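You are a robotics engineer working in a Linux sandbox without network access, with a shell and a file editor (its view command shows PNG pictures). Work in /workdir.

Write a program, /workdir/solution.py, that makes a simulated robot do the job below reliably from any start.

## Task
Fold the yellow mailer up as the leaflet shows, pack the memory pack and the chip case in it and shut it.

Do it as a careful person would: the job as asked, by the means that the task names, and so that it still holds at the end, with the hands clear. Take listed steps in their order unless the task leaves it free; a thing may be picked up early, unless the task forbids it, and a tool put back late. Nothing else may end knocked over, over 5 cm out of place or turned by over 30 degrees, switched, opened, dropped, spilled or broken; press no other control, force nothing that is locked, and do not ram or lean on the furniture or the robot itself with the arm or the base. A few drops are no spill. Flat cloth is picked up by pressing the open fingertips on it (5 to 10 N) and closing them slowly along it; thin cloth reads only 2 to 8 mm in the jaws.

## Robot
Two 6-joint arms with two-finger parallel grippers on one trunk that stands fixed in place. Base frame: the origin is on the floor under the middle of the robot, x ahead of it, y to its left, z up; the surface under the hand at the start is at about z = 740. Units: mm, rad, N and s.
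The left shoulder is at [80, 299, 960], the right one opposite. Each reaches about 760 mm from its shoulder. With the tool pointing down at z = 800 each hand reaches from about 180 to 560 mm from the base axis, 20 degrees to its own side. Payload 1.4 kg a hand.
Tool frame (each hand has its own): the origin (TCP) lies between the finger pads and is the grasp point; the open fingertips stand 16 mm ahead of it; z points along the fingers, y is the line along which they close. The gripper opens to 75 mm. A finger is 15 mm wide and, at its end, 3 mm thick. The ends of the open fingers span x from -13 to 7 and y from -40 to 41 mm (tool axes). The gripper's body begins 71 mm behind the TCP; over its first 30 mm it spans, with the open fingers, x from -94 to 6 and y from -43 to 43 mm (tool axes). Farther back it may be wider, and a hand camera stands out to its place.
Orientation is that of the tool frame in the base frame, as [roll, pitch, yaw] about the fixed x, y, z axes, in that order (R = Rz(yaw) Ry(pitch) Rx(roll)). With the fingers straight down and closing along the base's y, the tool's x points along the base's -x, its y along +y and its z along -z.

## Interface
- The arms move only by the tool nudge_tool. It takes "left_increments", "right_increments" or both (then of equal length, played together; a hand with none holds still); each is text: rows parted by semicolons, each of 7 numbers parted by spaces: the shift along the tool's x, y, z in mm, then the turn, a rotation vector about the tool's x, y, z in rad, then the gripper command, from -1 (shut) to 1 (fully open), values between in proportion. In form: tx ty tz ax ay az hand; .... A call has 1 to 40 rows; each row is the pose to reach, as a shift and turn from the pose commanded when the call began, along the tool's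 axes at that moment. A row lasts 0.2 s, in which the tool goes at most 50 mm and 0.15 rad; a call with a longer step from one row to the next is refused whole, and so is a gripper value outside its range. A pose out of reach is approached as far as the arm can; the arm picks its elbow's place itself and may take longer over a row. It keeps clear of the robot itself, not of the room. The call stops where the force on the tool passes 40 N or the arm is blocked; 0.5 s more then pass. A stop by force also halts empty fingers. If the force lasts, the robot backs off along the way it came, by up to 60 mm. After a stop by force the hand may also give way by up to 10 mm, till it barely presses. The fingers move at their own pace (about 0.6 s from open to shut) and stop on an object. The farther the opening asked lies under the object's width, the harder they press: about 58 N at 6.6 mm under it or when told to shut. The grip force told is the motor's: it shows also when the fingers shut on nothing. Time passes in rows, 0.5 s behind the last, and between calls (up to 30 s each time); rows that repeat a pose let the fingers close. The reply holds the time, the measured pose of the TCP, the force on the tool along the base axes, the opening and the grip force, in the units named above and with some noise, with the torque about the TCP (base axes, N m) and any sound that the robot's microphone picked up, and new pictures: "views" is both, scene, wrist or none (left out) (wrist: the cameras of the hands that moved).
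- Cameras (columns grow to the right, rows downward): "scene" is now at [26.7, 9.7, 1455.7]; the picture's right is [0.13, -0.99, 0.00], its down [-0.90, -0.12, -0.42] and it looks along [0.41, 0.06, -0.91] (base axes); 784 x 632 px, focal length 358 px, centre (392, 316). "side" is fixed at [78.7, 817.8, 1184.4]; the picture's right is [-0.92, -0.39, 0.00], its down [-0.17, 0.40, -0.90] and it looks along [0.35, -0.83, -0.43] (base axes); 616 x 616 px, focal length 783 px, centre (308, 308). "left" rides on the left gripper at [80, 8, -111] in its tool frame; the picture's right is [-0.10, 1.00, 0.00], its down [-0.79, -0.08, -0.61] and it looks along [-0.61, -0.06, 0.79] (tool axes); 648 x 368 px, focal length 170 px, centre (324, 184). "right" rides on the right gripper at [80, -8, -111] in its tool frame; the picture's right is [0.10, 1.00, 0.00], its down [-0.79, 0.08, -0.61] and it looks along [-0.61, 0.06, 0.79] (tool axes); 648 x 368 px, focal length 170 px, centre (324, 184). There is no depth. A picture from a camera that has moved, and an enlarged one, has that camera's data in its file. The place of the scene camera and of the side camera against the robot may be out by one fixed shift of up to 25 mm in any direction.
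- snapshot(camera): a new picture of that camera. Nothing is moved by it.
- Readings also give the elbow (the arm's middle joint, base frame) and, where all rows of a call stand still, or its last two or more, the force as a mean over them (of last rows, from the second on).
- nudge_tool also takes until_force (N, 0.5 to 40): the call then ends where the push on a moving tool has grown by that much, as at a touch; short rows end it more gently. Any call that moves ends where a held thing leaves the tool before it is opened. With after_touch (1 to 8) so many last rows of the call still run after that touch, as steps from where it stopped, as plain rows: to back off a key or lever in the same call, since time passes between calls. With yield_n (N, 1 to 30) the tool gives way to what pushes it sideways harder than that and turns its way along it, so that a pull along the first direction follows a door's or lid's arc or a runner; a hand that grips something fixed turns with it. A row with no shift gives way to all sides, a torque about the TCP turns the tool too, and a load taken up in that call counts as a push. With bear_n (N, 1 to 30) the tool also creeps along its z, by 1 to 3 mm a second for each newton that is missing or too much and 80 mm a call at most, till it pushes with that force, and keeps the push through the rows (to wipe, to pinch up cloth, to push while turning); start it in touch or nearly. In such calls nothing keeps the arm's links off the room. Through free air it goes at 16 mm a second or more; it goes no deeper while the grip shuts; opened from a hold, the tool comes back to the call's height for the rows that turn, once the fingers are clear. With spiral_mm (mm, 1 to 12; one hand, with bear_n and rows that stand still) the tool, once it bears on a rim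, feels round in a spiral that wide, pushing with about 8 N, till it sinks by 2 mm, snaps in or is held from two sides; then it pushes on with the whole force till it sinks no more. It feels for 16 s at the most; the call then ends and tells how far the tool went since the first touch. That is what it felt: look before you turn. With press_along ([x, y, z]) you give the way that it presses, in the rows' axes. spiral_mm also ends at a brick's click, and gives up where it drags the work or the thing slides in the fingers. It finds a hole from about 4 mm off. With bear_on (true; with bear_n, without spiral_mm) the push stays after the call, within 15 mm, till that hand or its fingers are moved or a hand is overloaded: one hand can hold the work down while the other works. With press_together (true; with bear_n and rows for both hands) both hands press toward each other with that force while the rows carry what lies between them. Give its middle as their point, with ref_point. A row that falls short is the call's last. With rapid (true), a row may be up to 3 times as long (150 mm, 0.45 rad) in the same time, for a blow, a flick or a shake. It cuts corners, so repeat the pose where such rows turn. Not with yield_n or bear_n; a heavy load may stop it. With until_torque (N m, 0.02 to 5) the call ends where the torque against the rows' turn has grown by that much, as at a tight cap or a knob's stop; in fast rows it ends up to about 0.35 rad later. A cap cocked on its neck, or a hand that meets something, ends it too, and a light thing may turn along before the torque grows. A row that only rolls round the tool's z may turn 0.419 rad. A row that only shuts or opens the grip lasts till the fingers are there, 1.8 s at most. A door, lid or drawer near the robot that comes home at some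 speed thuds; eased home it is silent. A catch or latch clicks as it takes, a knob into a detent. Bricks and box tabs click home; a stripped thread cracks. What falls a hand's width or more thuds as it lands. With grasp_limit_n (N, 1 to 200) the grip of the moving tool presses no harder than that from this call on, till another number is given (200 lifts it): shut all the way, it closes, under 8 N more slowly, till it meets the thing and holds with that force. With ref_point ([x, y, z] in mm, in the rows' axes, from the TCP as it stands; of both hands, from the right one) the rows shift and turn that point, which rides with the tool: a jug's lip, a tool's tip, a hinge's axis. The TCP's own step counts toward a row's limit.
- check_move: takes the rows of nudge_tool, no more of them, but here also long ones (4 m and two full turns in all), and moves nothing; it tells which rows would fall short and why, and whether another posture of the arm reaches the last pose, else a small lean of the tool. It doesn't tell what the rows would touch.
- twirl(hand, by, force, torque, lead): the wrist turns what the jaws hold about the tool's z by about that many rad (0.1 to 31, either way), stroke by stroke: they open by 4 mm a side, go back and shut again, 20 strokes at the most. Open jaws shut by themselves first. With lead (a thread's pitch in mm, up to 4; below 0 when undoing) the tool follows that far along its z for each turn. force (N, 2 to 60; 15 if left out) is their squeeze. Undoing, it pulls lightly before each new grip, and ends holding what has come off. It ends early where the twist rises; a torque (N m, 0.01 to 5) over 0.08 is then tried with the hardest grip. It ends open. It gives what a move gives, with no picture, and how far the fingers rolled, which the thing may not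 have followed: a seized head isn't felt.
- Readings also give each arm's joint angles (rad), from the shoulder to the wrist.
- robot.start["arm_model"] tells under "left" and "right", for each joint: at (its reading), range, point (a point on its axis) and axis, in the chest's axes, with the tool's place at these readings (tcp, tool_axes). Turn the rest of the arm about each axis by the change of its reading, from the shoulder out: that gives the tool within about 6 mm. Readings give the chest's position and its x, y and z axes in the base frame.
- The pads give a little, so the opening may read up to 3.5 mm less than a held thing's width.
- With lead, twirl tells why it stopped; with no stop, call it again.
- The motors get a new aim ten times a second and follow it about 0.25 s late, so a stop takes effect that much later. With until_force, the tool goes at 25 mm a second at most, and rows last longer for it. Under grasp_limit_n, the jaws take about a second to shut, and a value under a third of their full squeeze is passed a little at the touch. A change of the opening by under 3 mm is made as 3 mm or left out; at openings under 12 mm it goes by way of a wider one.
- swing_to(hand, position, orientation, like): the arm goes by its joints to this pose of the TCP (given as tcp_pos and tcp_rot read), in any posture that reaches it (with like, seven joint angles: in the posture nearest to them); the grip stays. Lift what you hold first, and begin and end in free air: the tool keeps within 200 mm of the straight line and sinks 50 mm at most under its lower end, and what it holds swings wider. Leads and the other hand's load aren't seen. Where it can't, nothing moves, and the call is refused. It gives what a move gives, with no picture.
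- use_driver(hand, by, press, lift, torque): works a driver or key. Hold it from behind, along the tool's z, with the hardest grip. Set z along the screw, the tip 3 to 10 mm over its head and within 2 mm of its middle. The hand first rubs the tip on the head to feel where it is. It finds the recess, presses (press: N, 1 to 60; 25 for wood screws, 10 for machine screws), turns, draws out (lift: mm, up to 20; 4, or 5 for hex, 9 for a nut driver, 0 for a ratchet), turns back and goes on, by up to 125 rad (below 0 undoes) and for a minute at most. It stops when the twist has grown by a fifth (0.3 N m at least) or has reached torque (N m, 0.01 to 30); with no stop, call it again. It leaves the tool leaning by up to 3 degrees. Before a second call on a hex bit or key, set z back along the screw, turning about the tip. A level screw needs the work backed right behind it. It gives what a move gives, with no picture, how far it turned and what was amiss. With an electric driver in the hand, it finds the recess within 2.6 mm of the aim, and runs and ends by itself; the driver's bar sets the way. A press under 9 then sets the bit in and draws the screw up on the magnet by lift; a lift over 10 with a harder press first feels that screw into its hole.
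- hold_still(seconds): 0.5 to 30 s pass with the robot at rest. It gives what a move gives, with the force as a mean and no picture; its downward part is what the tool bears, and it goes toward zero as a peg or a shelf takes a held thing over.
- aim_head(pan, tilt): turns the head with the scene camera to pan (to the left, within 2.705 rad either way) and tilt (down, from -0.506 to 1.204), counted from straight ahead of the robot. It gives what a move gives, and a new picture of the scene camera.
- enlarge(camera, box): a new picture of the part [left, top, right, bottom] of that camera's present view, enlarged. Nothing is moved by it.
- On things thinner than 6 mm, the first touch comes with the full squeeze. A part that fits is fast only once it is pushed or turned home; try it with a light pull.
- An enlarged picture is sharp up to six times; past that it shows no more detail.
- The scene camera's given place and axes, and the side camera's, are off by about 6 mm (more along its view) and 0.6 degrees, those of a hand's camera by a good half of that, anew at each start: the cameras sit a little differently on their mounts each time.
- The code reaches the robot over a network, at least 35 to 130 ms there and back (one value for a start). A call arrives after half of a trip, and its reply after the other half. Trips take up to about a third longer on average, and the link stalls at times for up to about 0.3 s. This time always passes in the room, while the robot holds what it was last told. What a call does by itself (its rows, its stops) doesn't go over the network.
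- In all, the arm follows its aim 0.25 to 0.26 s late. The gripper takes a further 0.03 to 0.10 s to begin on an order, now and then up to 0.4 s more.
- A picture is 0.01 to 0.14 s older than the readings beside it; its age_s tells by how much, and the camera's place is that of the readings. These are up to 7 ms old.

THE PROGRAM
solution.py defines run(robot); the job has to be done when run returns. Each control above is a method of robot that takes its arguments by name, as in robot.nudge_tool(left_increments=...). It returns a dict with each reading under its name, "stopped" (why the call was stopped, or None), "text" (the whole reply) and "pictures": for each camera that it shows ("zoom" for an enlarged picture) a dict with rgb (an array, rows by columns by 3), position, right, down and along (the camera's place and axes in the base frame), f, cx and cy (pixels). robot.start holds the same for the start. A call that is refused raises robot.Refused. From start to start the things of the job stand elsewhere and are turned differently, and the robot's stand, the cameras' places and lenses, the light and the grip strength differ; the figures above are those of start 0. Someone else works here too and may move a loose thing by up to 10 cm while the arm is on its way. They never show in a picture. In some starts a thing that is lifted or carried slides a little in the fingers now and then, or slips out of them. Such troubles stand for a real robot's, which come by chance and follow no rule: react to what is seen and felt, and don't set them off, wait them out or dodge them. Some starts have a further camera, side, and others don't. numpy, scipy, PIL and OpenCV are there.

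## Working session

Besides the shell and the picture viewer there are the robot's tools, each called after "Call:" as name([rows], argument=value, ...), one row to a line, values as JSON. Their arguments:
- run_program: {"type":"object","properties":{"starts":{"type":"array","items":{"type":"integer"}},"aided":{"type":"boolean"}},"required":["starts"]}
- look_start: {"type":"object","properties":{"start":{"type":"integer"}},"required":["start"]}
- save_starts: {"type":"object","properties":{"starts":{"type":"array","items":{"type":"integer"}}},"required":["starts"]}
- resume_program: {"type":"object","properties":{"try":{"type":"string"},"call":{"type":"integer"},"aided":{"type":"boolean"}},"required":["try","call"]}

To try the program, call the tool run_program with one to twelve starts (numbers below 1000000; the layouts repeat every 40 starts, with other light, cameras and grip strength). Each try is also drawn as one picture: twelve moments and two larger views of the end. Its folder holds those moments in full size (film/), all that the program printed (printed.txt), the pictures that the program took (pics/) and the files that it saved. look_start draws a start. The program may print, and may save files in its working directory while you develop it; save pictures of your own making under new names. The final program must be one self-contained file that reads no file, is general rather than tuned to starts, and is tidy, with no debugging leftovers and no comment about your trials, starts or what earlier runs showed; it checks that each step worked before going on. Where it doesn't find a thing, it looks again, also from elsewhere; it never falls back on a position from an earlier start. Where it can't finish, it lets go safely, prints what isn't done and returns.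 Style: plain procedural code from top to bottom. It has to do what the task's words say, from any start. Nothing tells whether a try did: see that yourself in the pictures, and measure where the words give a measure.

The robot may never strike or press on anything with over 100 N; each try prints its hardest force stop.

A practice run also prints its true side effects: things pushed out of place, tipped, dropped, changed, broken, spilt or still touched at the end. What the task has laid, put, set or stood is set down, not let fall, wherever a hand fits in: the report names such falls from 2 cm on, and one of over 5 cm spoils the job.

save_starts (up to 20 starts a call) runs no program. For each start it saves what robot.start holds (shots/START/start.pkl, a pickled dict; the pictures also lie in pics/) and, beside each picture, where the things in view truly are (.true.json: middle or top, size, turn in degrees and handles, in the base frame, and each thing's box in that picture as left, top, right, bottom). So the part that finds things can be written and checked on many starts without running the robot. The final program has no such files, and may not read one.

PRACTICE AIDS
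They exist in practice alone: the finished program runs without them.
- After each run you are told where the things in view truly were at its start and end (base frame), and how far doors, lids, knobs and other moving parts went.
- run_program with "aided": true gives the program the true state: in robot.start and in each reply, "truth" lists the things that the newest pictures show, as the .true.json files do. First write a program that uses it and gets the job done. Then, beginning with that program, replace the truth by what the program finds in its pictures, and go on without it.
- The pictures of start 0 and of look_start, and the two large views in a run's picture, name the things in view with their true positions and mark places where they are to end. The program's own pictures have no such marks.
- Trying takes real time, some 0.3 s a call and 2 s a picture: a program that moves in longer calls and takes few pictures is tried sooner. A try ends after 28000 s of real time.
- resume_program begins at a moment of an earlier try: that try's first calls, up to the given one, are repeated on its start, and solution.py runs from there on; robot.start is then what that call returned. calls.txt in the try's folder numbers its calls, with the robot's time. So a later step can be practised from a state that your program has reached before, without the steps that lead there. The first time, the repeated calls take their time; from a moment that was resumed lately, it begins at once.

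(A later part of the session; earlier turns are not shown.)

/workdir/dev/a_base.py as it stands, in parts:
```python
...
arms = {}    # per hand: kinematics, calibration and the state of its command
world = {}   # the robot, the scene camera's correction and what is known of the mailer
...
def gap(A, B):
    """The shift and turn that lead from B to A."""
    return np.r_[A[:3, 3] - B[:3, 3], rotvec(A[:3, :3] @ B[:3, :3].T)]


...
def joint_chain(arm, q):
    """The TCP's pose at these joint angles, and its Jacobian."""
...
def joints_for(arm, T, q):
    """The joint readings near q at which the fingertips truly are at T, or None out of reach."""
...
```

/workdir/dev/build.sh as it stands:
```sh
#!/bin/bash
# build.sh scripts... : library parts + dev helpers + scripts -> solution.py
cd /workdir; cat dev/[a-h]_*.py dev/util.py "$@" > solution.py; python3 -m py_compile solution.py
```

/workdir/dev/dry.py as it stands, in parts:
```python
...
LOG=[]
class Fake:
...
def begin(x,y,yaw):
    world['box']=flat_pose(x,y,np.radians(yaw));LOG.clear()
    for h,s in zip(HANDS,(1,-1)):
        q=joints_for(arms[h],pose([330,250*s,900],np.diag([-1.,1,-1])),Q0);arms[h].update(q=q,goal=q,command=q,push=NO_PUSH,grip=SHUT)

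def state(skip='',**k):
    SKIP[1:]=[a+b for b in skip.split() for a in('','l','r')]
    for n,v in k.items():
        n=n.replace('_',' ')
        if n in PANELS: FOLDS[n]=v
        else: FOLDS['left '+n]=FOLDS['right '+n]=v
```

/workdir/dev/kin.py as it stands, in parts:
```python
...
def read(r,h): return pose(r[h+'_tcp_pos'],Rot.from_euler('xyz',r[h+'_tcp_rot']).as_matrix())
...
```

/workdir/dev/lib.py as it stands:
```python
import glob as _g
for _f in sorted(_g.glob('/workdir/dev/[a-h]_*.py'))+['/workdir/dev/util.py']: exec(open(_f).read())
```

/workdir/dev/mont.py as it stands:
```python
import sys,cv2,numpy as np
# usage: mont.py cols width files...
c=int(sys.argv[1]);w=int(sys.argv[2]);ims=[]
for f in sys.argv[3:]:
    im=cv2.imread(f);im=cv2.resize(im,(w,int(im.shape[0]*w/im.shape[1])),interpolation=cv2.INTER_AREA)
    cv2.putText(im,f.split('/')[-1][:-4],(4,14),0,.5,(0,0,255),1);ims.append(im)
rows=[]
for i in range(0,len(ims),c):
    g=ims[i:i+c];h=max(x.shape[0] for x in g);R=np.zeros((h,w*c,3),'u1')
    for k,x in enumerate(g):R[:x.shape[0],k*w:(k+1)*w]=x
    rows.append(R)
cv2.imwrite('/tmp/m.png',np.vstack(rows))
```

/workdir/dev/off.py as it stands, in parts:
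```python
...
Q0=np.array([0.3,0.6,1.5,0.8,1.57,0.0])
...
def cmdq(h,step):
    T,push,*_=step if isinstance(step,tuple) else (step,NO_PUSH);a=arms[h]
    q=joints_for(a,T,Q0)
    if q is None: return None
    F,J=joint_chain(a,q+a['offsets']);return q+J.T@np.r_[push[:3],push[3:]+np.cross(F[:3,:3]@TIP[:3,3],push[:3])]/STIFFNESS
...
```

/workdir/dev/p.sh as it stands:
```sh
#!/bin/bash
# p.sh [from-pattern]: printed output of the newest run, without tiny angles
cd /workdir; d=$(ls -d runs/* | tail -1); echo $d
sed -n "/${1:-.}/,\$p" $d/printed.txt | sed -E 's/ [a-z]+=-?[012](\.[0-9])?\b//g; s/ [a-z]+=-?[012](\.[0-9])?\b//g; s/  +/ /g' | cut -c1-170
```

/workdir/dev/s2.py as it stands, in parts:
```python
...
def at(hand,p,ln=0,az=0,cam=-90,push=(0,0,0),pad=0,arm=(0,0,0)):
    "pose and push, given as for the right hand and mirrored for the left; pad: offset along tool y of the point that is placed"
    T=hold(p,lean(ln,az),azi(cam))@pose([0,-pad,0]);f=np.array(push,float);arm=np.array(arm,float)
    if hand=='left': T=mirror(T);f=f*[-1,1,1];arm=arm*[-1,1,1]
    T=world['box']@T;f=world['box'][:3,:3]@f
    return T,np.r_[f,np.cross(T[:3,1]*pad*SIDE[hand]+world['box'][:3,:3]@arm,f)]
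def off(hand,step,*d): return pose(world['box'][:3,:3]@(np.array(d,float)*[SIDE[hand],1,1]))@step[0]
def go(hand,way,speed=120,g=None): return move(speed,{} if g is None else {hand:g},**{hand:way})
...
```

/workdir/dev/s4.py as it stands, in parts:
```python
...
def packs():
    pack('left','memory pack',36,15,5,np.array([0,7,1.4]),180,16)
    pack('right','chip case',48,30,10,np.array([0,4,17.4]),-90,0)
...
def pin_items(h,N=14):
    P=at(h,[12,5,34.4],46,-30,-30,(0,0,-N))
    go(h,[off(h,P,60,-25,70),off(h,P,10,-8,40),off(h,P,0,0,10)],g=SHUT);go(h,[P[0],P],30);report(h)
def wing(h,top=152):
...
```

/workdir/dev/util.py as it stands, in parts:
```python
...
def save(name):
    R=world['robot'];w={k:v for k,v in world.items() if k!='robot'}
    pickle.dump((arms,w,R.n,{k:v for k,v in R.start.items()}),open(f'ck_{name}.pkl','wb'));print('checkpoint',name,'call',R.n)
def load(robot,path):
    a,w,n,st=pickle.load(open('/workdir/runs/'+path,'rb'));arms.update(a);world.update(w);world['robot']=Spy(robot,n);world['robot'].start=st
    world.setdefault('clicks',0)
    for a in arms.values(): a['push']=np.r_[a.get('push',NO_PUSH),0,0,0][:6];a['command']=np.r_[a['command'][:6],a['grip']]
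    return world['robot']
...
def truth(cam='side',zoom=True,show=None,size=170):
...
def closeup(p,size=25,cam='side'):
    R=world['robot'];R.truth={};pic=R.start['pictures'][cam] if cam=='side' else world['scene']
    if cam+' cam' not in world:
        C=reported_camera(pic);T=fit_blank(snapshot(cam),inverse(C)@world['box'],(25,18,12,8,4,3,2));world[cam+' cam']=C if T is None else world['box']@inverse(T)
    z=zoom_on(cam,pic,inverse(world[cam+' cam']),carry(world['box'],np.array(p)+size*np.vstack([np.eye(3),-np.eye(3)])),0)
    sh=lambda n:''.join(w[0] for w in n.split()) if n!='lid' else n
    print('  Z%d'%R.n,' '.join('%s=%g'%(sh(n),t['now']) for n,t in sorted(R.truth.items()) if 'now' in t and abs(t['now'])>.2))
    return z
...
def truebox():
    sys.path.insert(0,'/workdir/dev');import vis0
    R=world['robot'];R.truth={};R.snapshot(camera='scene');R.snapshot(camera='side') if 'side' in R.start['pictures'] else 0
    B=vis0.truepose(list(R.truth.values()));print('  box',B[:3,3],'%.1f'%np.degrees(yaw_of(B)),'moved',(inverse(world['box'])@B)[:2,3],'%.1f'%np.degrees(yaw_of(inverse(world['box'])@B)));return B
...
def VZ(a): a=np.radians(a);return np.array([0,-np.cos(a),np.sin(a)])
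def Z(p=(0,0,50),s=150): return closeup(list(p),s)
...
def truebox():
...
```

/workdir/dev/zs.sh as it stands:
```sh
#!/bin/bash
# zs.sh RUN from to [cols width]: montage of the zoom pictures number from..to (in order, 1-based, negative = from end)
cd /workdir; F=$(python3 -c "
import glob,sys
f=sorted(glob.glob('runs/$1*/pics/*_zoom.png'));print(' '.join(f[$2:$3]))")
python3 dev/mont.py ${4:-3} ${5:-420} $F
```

Call:
resume_program(try="071_start3", call=321, aided=true)

```text
start 3: the program crashed; ended at 498 s after 2 calls; force stops 0; side effects: none; picture: runs/073_start3/film.png
truly, at the start (base frame, mm): yellow mailer middle [456.0, -36.0, 741.0], turned -83.0 degrees; memory pack middle [476.0, 263.0, 748.0], turned 97.0 degrees; yellow mailer inside top [460.0, -35.0, 743.0], turned -83.0 degrees; chip case middle [499.0, -374.0, 748.0], turned 36.0 degrees; yellow mailer left inner wall middle [434.0, 148.0, 741.0], turned to -0.0 degrees (shut 90.0, open 0.0); yellow mailer right inner wall middle [479.0, -220.0, 741.0], turned to -0.0 degrees (shut 90.0, open 0.0)
truly, at the end (base frame, mm): yellow mailer middle [386.0, 7.0, 741.0], turned -85.0 degrees; memory pack middle [472.0, 275.0, 748.0], turned 95.0 degrees; yellow mailer inside top [390.0, 7.0, 743.0], turned -85.0 degrees; chip case middle [499.0, -374.0, 748.0], turned 36.0 degrees; yellow mailer left lid wing middle [428.0, 112.0, 851.0], turned to -1.1 degrees (shut 90.0, open 0.0); yellow mailer right lid wing middle [446.0, -89.0, 851.0], turned to 0.9 degrees (shut 90.0, open 0.0); yellow mailer left wall top middle [378.0, 94.0, 800.0], turned to 93.1 degrees (shut 90.0, open 0.0); yellow mailer right wall top middle [394.0, -81.0, 800.0], turned to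 91.3 degrees (shut 90.0, open 0.0); yellow mailer left outer wall middle [378.0, 97.0, 771.0], turned to 89.5 degrees (shut 90.0, open 0.0); yellow mailer right outer wall middle [395.0, -84.0, 771.0], turned to 89.5 degrees (shut 90.0, open 0.0); yellow mailer left inner wall middle [379.0, 90.0, 771.0], turned to 86.2 degrees (shut 90.0, open 0.0); yellow mailer left front ear middle [349.0, 91.0, 770.0], turned to 89.4 degrees (shut 90.0, open 0.0); yellow mailer right inner wall middle [394.0, -77.0, 772.0], turned to 88.0 degrees (shut 90.0, open 0.0); yellow mailer right back ear middle [423.0, -78.0, 770.0], turned to 89.4 degrees (shut 90.0, open 0.0); yellow mailer tuck flap middle [435.0, 11.0, 926.0], turned to -0.0 degrees (shut 90.0, open 0.0); yellow mailer lid middle [437.0, 11.0, 850.0], turned to 2.0 degrees (shut 90.0, open 0.0)
truly, parts that move: yellow mailer left inner wall turns from 90 (shut) to 0 (open) degrees: -0 at the start, -0 to 86.2 on the way, 86.2 at the end; yellow mailer right inner wall turns from 90 (shut) to 0 (open) degrees: -0 at the start, -0 to 88 on the way, 88 at the end; yellow mailer left lid wing turns from 90 (shut) to 0 (open) degrees: -1.1 at the start, -1.1 to -1.1 on the way, -1.1 at the end; yellow mailer right lid wing turns from 90 (shut) to 0 (open) degrees: 0.9 at the start, 0.9 to 0.9 on the way, 0.9 at the end; yellow mailer left wall top turns from 90 (shut) to 0 (open) degrees: 93.1 at the start, 93.1 to 93.1 on the way, 93.1 at the end; yellow mailer right wall top turns from 90 (shut) to 0 (open) degrees: 91.3 at the start, 91.3 to 91.3 on the way, 91.3 at the end; yellow mailer left outer wall turns from 90 (shut) to 0 (open) degrees: 89.5 at the start, 89.5 to 89.5 on the way, 89.5 at the end; yellow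 mailer right outer wall turns from 90 (shut) to 0 (open) degrees: 89.5 at the start, 89.5 to 89.5 on the way, 89.5 at the end
  box [386.3   6.7 741.4] -84.7 tilt 0 moved [-6.6  2.9] 3.2 res 0.3
Traceback (most recent call last):
  File "solution.py", line 891, in run
    pack('left','memory pack',36,1.4);pack('right','chip case',48,17.4);world['box']=truebox();save('p')
    ~~~~^^^^^^^^^^^^^^^^^^^^^^^^^^^^^
TypeError: pack() missing 4 required positional arguments: 'along', 'spot', 'turn', and 'tilt'
```

```bash
cd /workdir; dev/p.sh | sed -E 's/ (lbe|lfe|rbe|rfe|liw|riw|low|row|lwt|rwt)=[0-9.]+//g' | head -24; dev/zs.sh 073 0 14 5 300
```

```text
runs/073_start3
 box [386.3 6.7 741.4] -84.7 tilt 0 moved [-6.6 2.9] 3.2 res 0.3
Traceback (most recent call last):
 File "solution.py", line 891, in run
 pack('left','memory pack',36,1.4);pack('right','chip case',48,17.4);world['box']=truebox();save('p')
 ~~~~^^^^^^^^^^^^^^^^^^^^^^^^^^^^^
TypeError: pack() missing 4 required positional arguments: 'along', 'spot', 'turn', and 'tilt'
```

View /tmp/m.png

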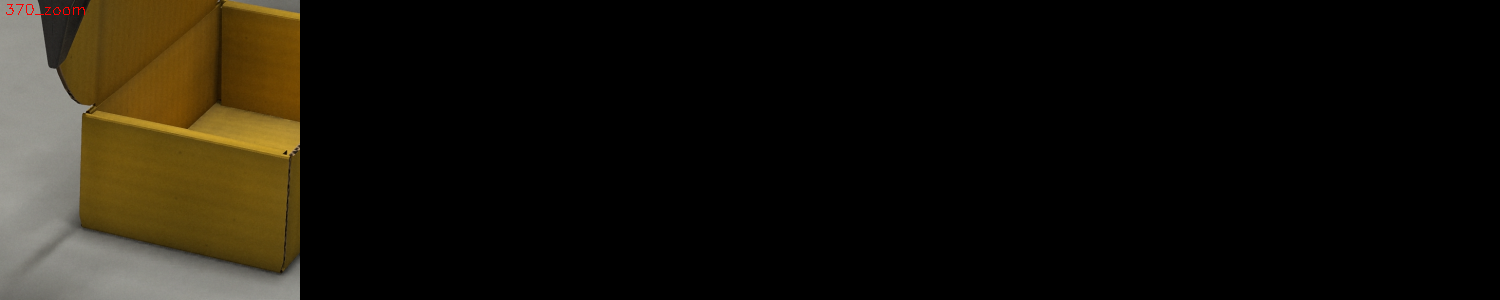

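```bash
cd /workdir; python3 - <<'E'
s=open('dev/util.py').read()
s=s.replace("""print('  Z%d'%R.n,' '.join('%s=%g'%(sh(n),t['now']) for n,t in sorted(R.truth.items()) if 'now' in t and abs(t['now'])>.2))""","""print('  Z%d'%R.n,' '.join('%s=%g'%(sh(n),t['now']) for n,t in sorted(R.truth.items()) if 'now' in t and abs(t['now'])>1.5 and not(84<t['now']<94 and sh(n) in world.get('quiet',''))),*([R.truth['']['centre'][:2],R.truth['']['yaw'],R.truth['']['tilt']] if '' in R.truth else []))""")
s=s.replace("""    print('  Z%d'""","""    print('  Z%d'""")
open('dev/util.py','w').write(s)
E
cat > dev/x2.py <<'E'
def run(robot):
    robot=load(robot,'071_start3/ck_o.pkl');world['box']=truebox();world['quiet']='lbe lfe rbe rfe liw riw low row lwt rwt fw bw'
    packs();world['box']=truebox();save('p')
    pin_items('left');wing('right');save('q')
E
dev/build.sh dev/s[1-4].py dev/x2.py
```

```text
(no output)
```

Call:
resume_program(try="071_start3", call=321, aided=true)

```text
start 3: the program crashed; ended at 579 s after 63 calls; force stops 0; side effects: mailer chips is still touched; picture: runs/074_start3/film.png
truly, at the start (base frame, mm): yellow mailer middle [456.0, -36.0, 741.0], turned -83.0 degrees; memory pack middle [476.0, 263.0, 748.0], turned 97.0 degrees; yellow mailer inside top [460.0, -35.0, 743.0], turned -83.0 degrees; chip case middle [499.0, -374.0, 748.0], turned 36.0 degrees; yellow mailer left inner wall middle [434.0, 148.0, 741.0], turned to -0.0 degrees (shut 90.0, open 0.0); yellow mailer right inner wall middle [479.0, -220.0, 741.0], turned to -0.0 degrees (shut 90.0, open 0.0)
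truly, at the end (base frame, mm): yellow mailer middle [384.0, -2.0, 741.0], turned -85.0 degrees; memory pack middle [394.0, 7.0, 751.0], turned 96.0 degrees; yellow mailer inside top [388.0, -1.0, 743.0], turned -85.0 degrees; chip case middle [389.0, 7.0, 767.0], turned 5.0 degrees; yellow mailer back wall middle [436.0, 3.0, 771.0], turned to 89.4 degrees (shut 90.0, open 0.0); yellow mailer front wall middle [332.0, -6.0, 771.0], turned to 89.5 degrees (shut 90.0, open 0.0); yellow mailer left inner wall middle [377.0, 82.0, 771.0], turned to 86.4 degrees (shut 90.0, open 0.0); yellow mailer left wall top middle [377.0, 86.0, 800.0], turned to 92.9 degrees (shut 90.0, open 0.0); yellow mailer left outer wall middle [376.0, 89.0, 771.0], turned to 89.5 degrees (shut 90.0, open 0.0); yellow mailer lid middle [434.0, 2.0, 850.0], turned to 2.3 degrees (shut 90.0, open 0.0); yellow mailer left front ear middle [348.0, 83.0, 770.0], turned to 89.4 degrees (shut 90.0, open 0.0); yellow mailer right inner wall middle [391.0, -85.0, 772.0], turned to 88.2 degrees (shut 90.0, open 0.0); yellow mailer right wall top middle [391.0, -89.0, 800.0], turned to 91.1 degrees (shut 90.0, open 0.0); yellow mailer right back ear middle [420.0, -87.0, 770.0], turned to 89.4 degrees (shut 90.0, open 0.0); yellow mailer left lid wing middle [426.0, 103.0, 851.0], turned to -0.4 degrees (shut 90.0, open 0.0); yellow mailer right outer wall middle [392.0, -93.0, 771.0], turned to 89.5 degrees (shut 90.0, open 0.0)
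truly, parts that move: yellow mailer left inner wall turns from 90 (shut) to 0 (open) degrees: -0 at the start, -0 to 86.4 on the way, 86.4 at the end; yellow mailer right inner wall turns from 90 (shut) to 0 (open) degrees: -0 at the start, -0 to 88.2 on the way, 88.2 at the end; yellow mailer left lid wing turns from 90 (shut) to 0 (open) degrees: -1.1 at the start, -1.1 to -0.4 on the way, -0.4 at the end; yellow mailer right lid wing turns from 90 (shut) to 0 (open) degrees: 0.9 at the start, 0.9 to 0.9 on the way, 0.9 at the end; yellow mailer left wall top turns from 90 (shut) to 0 (open) degrees: 93.1 at the start, 92.9 to 93.1 on the way, 92.9 at the end; yellow mailer right wall top turns from 90 (shut) to 0 (open) degrees: 91.3 at the start, 91.1 to 91.3 on the way, 91.1 at the end; yellow mailer left outer wall turns from 90 (shut) to 0 (open) degrees: 89.5 at the start, 89.5 to 89.5 on the way, 89.5 at the end; yellow mailer right outer wall turns from 90 (shut) to 0 (open) degrees: 89.5 at the start, 89.5 to 89.5 on the way, 89.5 at the end
   left goal [-264.3  110.1    2.8] is [-263.3  112.3    1.9] F [-0.6  1.8  4.3] f [-0.2  0.1 -0.3] gap 35.1 clr 372
  Z341 lid=2.1 [385.0, -2.0] -86.0 0
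    left goal [-5.   5.8 10.4] is [-7.   5.3  9.7] F [-4.  -5.9  2.9] f [ 0.3  0.9 -2.4] gap 35.1 clr 91
  Z348 lid=2.1 [385.0, -2.0] -86.0 0
  Z352 lid=2.3 [384.0, -2.0] -85.0 0
{'name': 'memory pack', 'centre': [394.0, 6.0, 751.0], 'size': [120.0, 36.0, 16.0], 'yaw': 96.0, 'tilt': 0, 'foot_top_z': [743.0, 759.0]}
    right goal [394.6  68.4   4. ] is [394.8  67.3   3.9] F [-1.5 -1.4  3.4] f [-0.3  0.3 -0.9] gap 47.3 clr 512
  Z370 lid=2.3 [384.0, -2.0] -85.0 0
    right goal [ 0.  -6.  22.8] is [-0.7 -7.  25.6] F [ 3.2 -5.6  3.5] f [-0.1  0.7 -2.1] gap 47.3 clr 90
  Z376 lid=2.3 [384.0, -2.0] -85.0 0
  Z380 lid=2.3 [384.0, -2.0] -85.0 0
{'name': 'chip case', 'centre': [389.0, 7.0, 767.0], 'size': [72.0, 48.0, 17.0], 'yaw': 5.0, 'tilt': 0, 'foot_top_z': [759.0, 776.0]}
  box [384.   -1.7 741.4] -85.0 tilt 0 moved [ 8.1 -3.1] -0.3 res 0.3
checkpoint p call 382
   call 384 ['stops so far: 1', 'stopped in row 8 (left hand): the arm was blocked (hand on something outside); the commanded pose is now the measured one']
Traceback (most recent call last):
  File "solution.py", line 892, in run
    pin_items('left');wing('right');save('q')
    ~~~~~~~~~^^^^^^^^
  File "solution.py", line 879, in pin_items
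    go(h,[off(h,P,60,-25,70),off(h,P,10,-8,40),off(h,P,0,0,10)],g=SHUT);go(h,[P[0],P],30);report(h)
                                                                        ~~^^^^^^^^^^^^^^^
  File "solution.py", line 713, in go
    def go(hand,way,speed=120,g=None): return move(speed,{} if g is None else {hand:g},**{hand:way})
                                              ~~~~^^^^^^^^^^^^^^^^^^^^^^^^^^^^^^^^^^^^^^^^^^^^^^^^^^
  File "solution.py", line 256, in move
    return play({hand: straight(hand, way, speed) for hand, way in poses.items()}, grips)
  File "solution.py", line 230, in play
    return send(rows, carrying, options)
  File "solution.py", line 208, in send
    raise Trouble("the arms were stopped: %s" % reply["stopped"])
<run_path>.Trouble: the arms were stopped: stopped in row 8 (left hand): the arm was blocked (hand on something outside); the commanded pose is now the measured one
```

```bash
cd /workdir; dev/p.sh | head -14; dev/zs.sh 074 1 13 6 260
```

```text
runs/074_start3
 box [386.3 6.7 741.4] -84.7 tilt 0 moved [-6.6 2.9] 3.2 res 0.3
 left goal [-264.3 110.1 2.8] is [-263.3 112.3 1.9] F [-0.6 1.8 4.3] f [-0.2 0.1 -0.3] gap 35.1 clr 372
 Z341 [385.0, -2.0] -86.0 0
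 left goal [-5. 5.8 10.4] is [-7. 5.3 9.7] F [-4. -5.9 2.9] f [ 0.3 0.9 -2.4] gap 35.1 clr 91
 Z348 [385.0, -2.0] -86.0 0
 Z352 [384.0, -2.0] -85.0 0
{'name': 'memory pack', 'centre': [394.0, 6.0, 751.0], 'size': [120.0, 36.0, 16.0], 'yaw': 96.0, 'tilt': 0, 'foot_top_z': [743.0, 759.0]}
 right goal [394.6 68.4 4. ] is [394.8 67.3 3.9] F [-1.5 -1.4 3.4] f [-0.3 0.3 -0.9] gap 47.3 clr 512
 Z370 [384.0, -2.0] -85.0 0
 right goal [ 0. -6. 22.8] is [-0.7 -7. 25.6] F [ 3.2 -5.6 3.5] f [-0.1 0.7 -2.1] gap 47.3 clr 90
 Z376 [384.0, -2.0] -85.0 0
 Z380 [384.0, -2.0] -85.0 0
{'name': 'chip case', 'centre': [389.0, 7.0, 767.0], 'size': [72.0, 48.0, 17.0], 'yaw': 5.0, 'tilt': 0, 'foot_top_z': [759.0, 776.0]}
```

View /tmp/m.png

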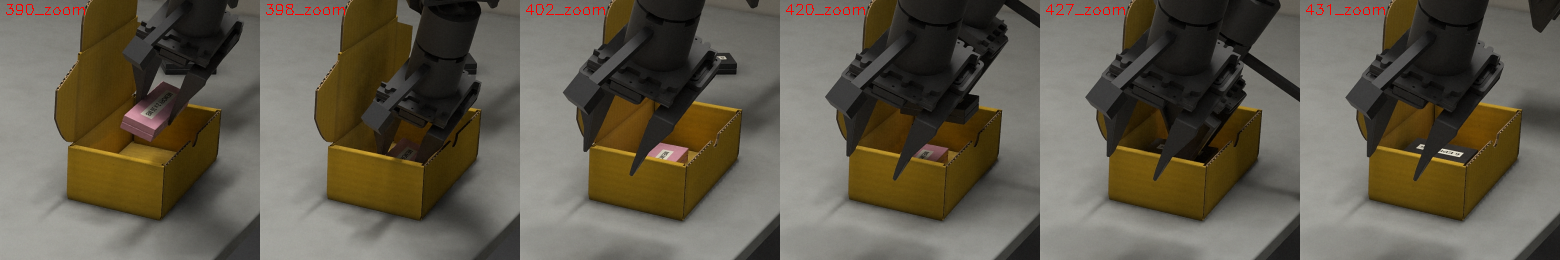

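```bash
cd /workdir; cat > /tmp/t.py <<'E'
exec(open('/workdir/dev/off.py').read())
for f in('s1','s2','s3','s4','dry'): exec(compile(open('/workdir/dev/%s.py'%f).read(),f,'exec'))
begin(385,0,-88)
def lead(n,h,S):
    q=joints_for(arms[h],S[0],Q0);c=cmdq(h,S);d=gap(joint_chain(arms[h],c)[0],joint_chain(arms[h],q)[0]);print(n,'%.0f mm %.2f rad'%(np.linalg.norm(d[:3]),np.linalg.norm(d[3:])),np.round((c-q)*1000))
lead('blocked','left',at('left',[12,5,34.4],46,-30,-30,(0,0,-14)))
lead('flap','left',at('left',[140,-12,1.4],28,0,-90,(0,0,-18)))
lead('floor','right',at('right',[25,-15,1.4],28,-40,-60,(0,0,-16)))
lead('seat','left',at('left',[87,-6,16],22,-90,-90,(0,0,-26)))
lead('ovf','right',at('right',[22,-20,27],20,-10,0,10.5*VZ(236)))
begin(397,-9,-47)
lead('L','left',at('left',[-6,94,1.4],28,45,-30,(0,-4,-16)))
lead('lift','right',at('right',[24,-110,0],5,-90,0,(0,10,-3)))
E
python3 /tmp/t.py
```

```text
blocked 100 mm 0.33 rad [  0.  75.  51. 201.  41.  -0.]
flap 55 mm 0.18 rad [  0.  74.  35. -26. 167. -38.]
floor 81 mm 0.25 rad [  0.  80.  49. 123.  43. -13.]
seat 100 mm 0.32 rad [  0. 121.  75. 117. -40.  -0.]
ovf 28 mm 0.10 rad [-20.  32.   3. -83.  76. -24.]
L 75 mm 0.20 rad [ 24.  98.  53.  36.  76. -19.]
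lift 89 mm 0.32 rad [   6.  -16.  -49. -249.  -18.  -43.]
```

```bash
cd /workdir
cat > dev/x2.py <<'E'
def run(robot):
    robot=load(robot,'074_start3/ck_p.pkl')
    pin_items('left',10.5);wing('right');leave_items('left');world['box']=truebox();save('q')
    pin_items('right',10.5);wing('left');leave_items('right');world['box']=truebox();save('r');Z()
E
cat >> dev/s4.py <<'E'
def leave_items(h):
    P=at(h,[12,5,34.4],46,-30,-30);go(h,[P[0],off(h,P,10,-15,40),off(h,P,40,-45,60),off(h,P,200,-60,80)])
E
dev/build.sh dev/s[1-4].py dev/x2.py
```

```text
(no output)
```

Call:
resume_program(try="074_start3", call=382, aided=true)

```text
start 3: the program crashed; ended at 578 s after 2 calls; force stops 0; side effects: mailer chips is still touched; picture: runs/075_start3/film.png
truly, at the start (base frame, mm): yellow mailer middle [456.0, -36.0, 741.0], turned -83.0 degrees; memory pack middle [476.0, 263.0, 748.0], turned 97.0 degrees; yellow mailer inside top [460.0, -35.0, 743.0], turned -83.0 degrees; chip case middle [499.0, -374.0, 748.0], turned 36.0 degrees; yellow mailer left inner wall middle [434.0, 148.0, 741.0], turned to -0.0 degrees (shut 90.0, open 0.0); yellow mailer right inner wall middle [479.0, -220.0, 741.0], turned to -0.0 degrees (shut 90.0, open 0.0)
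truly, at the end (base frame, mm): yellow mailer middle [384.0, -2.0, 741.0], turned -85.0 degrees; memory pack middle [394.0, 7.0, 751.0], turned 96.0 degrees; yellow mailer inside top [388.0, -1.0, 743.0], turned -85.0 degrees; chip case middle [389.0, 7.0, 767.0], turned 5.0 degrees; yellow mailer back wall middle [436.0, 3.0, 771.0], turned to 89.4 degrees (shut 90.0, open 0.0); yellow mailer front wall middle [332.0, -6.0, 771.0], turned to 89.5 degrees (shut 90.0, open 0.0); yellow mailer left inner wall middle [377.0, 82.0, 771.0], turned to 86.4 degrees (shut 90.0, open 0.0); yellow mailer left wall top middle [377.0, 86.0, 800.0], turned to 92.9 degrees (shut 90.0, open 0.0); yellow mailer left outer wall middle [376.0, 89.0, 771.0], turned to 89.5 degrees (shut 90.0, open 0.0); yellow mailer lid middle [434.0, 2.0, 850.0], turned to 2.3 degrees (shut 90.0, open 0.0); yellow mailer right inner wall middle [391.0, -85.0, 772.0], turned to 88.2 degrees (shut 90.0, open 0.0); yellow mailer right wall top middle [391.0, -89.0, 800.0], turned to 91.1 degrees (shut 90.0, open 0.0); yellow mailer left lid wing middle [426.0, 103.0, 851.0], turned to -0.4 degrees (shut 90.0, open 0.0); yellow mailer right outer wall middle [392.0, -93.0, 771.0], turned to 89.5 degrees (shut 90.0, open 0.0); yellow mailer right lid wing middle [442.0, -98.0, 851.0], turned to 0.9 degrees (shut 90.0, open 0.0); yellow mailer tuck flap middle [432.0, 2.0, 926.0], turned to -0.0 degrees (shut 90.0, open 0.0)
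truly, parts that move: yellow mailer left inner wall turns from 90 (shut) to 0 (open) degrees: -0 at the start, -0 to 86.4 on the way, 86.4 at the end; yellow mailer right inner wall turns from 90 (shut) to 0 (open) degrees: -0 at the start, -0 to 88.2 on the way, 88.2 at the end; yellow mailer left lid wing turns from 90 (shut) to 0 (open) degrees: -1.1 at the start, -1.1 to -0.4 on the way, -0.4 at the end; yellow mailer right lid wing turns from 90 (shut) to 0 (open) degrees: 0.9 at the start, 0.9 to 0.9 on the way, 0.9 at the end; yellow mailer left wall top turns from 90 (shut) to 0 (open) degrees: 93.1 at the start, 92.9 to 93.1 on the way, 92.9 at the end; yellow mailer right wall top turns from 90 (shut) to 0 (open) degrees: 91.3 at the start, 91.1 to 91.3 on the way, 91.1 at the end; yellow mailer left outer wall turns from 90 (shut) to 0 (open) degrees: 89.5 at the start, 89.5 to 89.5 on the way, 89.5 at the end; yellow mailer right outer wall turns from 90 (shut) to 0 (open) degrees: 89.5 at the start, 89.5 to 89.5 on the way, 89.5 at the end
    left goal [-12.    5.   34.4] is [-13.1   9.6  35.5] F [ 0.   1.3 12.7] f [  0.9   0.2 -11.9] gap 0.0 clr 179
Traceback (most recent call last):
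  File "solution.py", line 893, in run
    pin_items('left',10.5);wing('right');leave_items('left');world['box']=truebox();save('q')
                           ~~~~^^^^^^^^^
  File "solution.py", line 884, in wing
    go(h,[off(h,W(0,o=14),50,0,10),W(0,o=14)],g=SHUT)
    ~~^^^^^^^^^^^^^^^^^^^^^^^^^^^^^^^^^^^^^^^^^^^^^^^
  File "solution.py", line 713, in go
    def go(hand,way,speed=120,g=None): return move(speed,{} if g is None else {hand:g},**{hand:way})
                                              ~~~~^^^^^^^^^^^^^^^^^^^^^^^^^^^^^^^^^^^^^^^^^^^^^^^^^^
  File "solution.py", line 256, in move
    return play({hand: straight(hand, way, speed) for hand, way in poses.items()}, grips)
                       ~~~~~~~~^^^^^^^^^^^^^^^^^^
  File "solution.py", line 248, in straight
    raise Trouble("the %s hand cannot reach %s" % (hand, np.round(T[:3, 3])))
<run_path>.Trouble: the right hand cannot reach [ 465. -164.  863.]
```

```bash
cd /workdir; cat > dev/dr.py <<'E'
# dry run of x2.py from its checkpoint; argv[1]: state(...) arguments
import glob
exec(open('/workdir/dev/off.py').read())
for f in sorted(glob.glob('/workdir/dev/s[0-9].py'))+['/workdir/dev/x2.py','/workdir/dev/dry.py']: exec(compile(open(f).read(),f.split('/')[-1],'exec'))
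ZS=Z;_load=load
def load(r,p):
    _load(type('r',(),dict(start={},Refused=Exception))(),p);world['robot']=Fake()
    for a in arms.values(): a['command']=a['command'][:6]
    return world['robot']
TRAY=dict(front=89,back=89,lid=2,outer=90,top=90,inner=90,front_ear=90,back_ear=90)
if len(sys.argv)>1: exec('state(%s)'%sys.argv[1])
run(None);print('time',sum(LOG))
E
sed -i "s/    go(h,\[off(h,W(0,o=14),50,0,10),W(0,o=14)\],g=SHUT)/    swing({h:SHUT},**{h:off(h,W(0,o=14),100,-30,10)});go(h,[off(h,W(0,o=14),45,0,5),W(0,o=14)])/" dev/s4.py
python3 dev/dr.py "skip='lw rw',**TRAY"
```

```text
Traceback (most recent call last):
  File "/workdir/dev/dr.py", line 12, in <module>
    run(None);print('time',sum(LOG))
    ~~~^^^^^^
  File "x2.py", line 3, in run
    exec(open('/workdir/dev/off.py').read())
                               ^^^^^^^^^^^^^
  File "s4.py", line 29, in wing
  File "<string>", line 266, in swing
Trouble: the right hand cannot reach [ 439. -217.  863.]
```

```bash
cd /workdir; cat > /tmp/t.py <<'E'
exec(open('/workdir/dev/off.py').read())
for f in('s1','s2','s3','s4','dry'): exec(compile(open('/workdir/dev/%s.py'%f).read(),f,'exec'))
begin(384,-2,-85);a=arms['right'];a['range'][:]=[-9,9]
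for ln,az in((62,8),(55,5),(50,0),(45,0),(62,0),(62,-12)):
  for u in(220,165,120,60):
    q=joints_for(a,at('right',[u,60 if u>100 else 20,115],ln,az,az)[0],Q0);print(ln,az,u,None if q is None else np.degrees(q).round())
E
python3 /tmp/t.py
```

```text
62 8 220 [  -7.   57.   62.   96.   35. -125.]
62 8 165 [   0.   51.   71.   83.   31. -113.]
62 8 120 [   6.   48.   76.   71.   29. -102.]
62 8 60 [ 15.  36.  96.  46.  29. -83.]
55 5 220 [  -5.   48.   72.   82.   38. -112.]
55 5 165 [   2.   44.   79.   70.   36. -101.]
55 5 120 [  8.  41.  83.  60.  36. -90.]
55 5 60 [ 17.  32.  99.  40.  36. -74.]
50 0 220 [  -4.   41.   81.   70.   41. -101.]
50 0 165 [  4.  38.  87.  59.  41. -89.]
50 0 120 [ 10.  36.  89.  50.  41. -79.]
50 0 60 [ 20.  28. 103.  34.  43. -65.]
45 0 220 [ -2.  39.  82.  67.  46. -97.]
45 0 165 [  6.  36.  86.  58.  46. -86.]
45 0 120 [ 12.  35.  88.  51.  46. -77.]
45 0 60 [ 22.  28. 101.  37.  48. -64.]
62 0 220 [  -7.   49.   75.   80.   31. -113.]
62 0 165 [  0.  43.  85.  64.  29. -98.]
62 0 120 [  6.  39.  91.  50.  29. -85.]
62 0 60 [ 15.  29. 108.  26.  30. -66.]
62 -12 220 [ -8.  37.  95.  52.  29. -89.]
62 -12 165 [  0.  32. 104.  33.  29. -73.]
62 -12 120 [  7.  29. 109.  19.  31. -60.]
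62 -12 60 [ 17.  22. 123.  -0.  36. -44.]
```

```bash
cd /workdir; ls; ls dev; wc -l dev/*.py
```

```text
__pycache__
dev
pics
runs
shots
solution.py
start0
__pycache__
a_base.py
b_cal.py
build.sh
c_model.py
dr.py
dry.py
e1.py
e2.py
e3.py
kin.py
lib.py
mont.py
off.py
p.sh
s1.py
s2.py
s3.py
s4.py
util.py
vis0.py
x1.py
x2.py
x3.py
x4.py
zs.sh
  288 dev/a_base.py
  148 dev/b_cal.py
   43 dev/c_model.py
   12 dev/dr.py
   39 dev/dry.py
   38 dev/e1.py
   44 dev/e2.py
   37 dev/e3.py
   26 dev/kin.py
    2 dev/lib.py
   12 dev/mont.py
   33 dev/off.py
   78 dev/s1.py
   87 dev/s2.py
   64 dev/s3.py
   35 dev/s4.py
  147 dev/util.py
   46 dev/vis0.py
   41 dev/x1.py
    4 dev/x2.py
   44 dev/x3.py
   18 dev/x4.py
 1286 total
```

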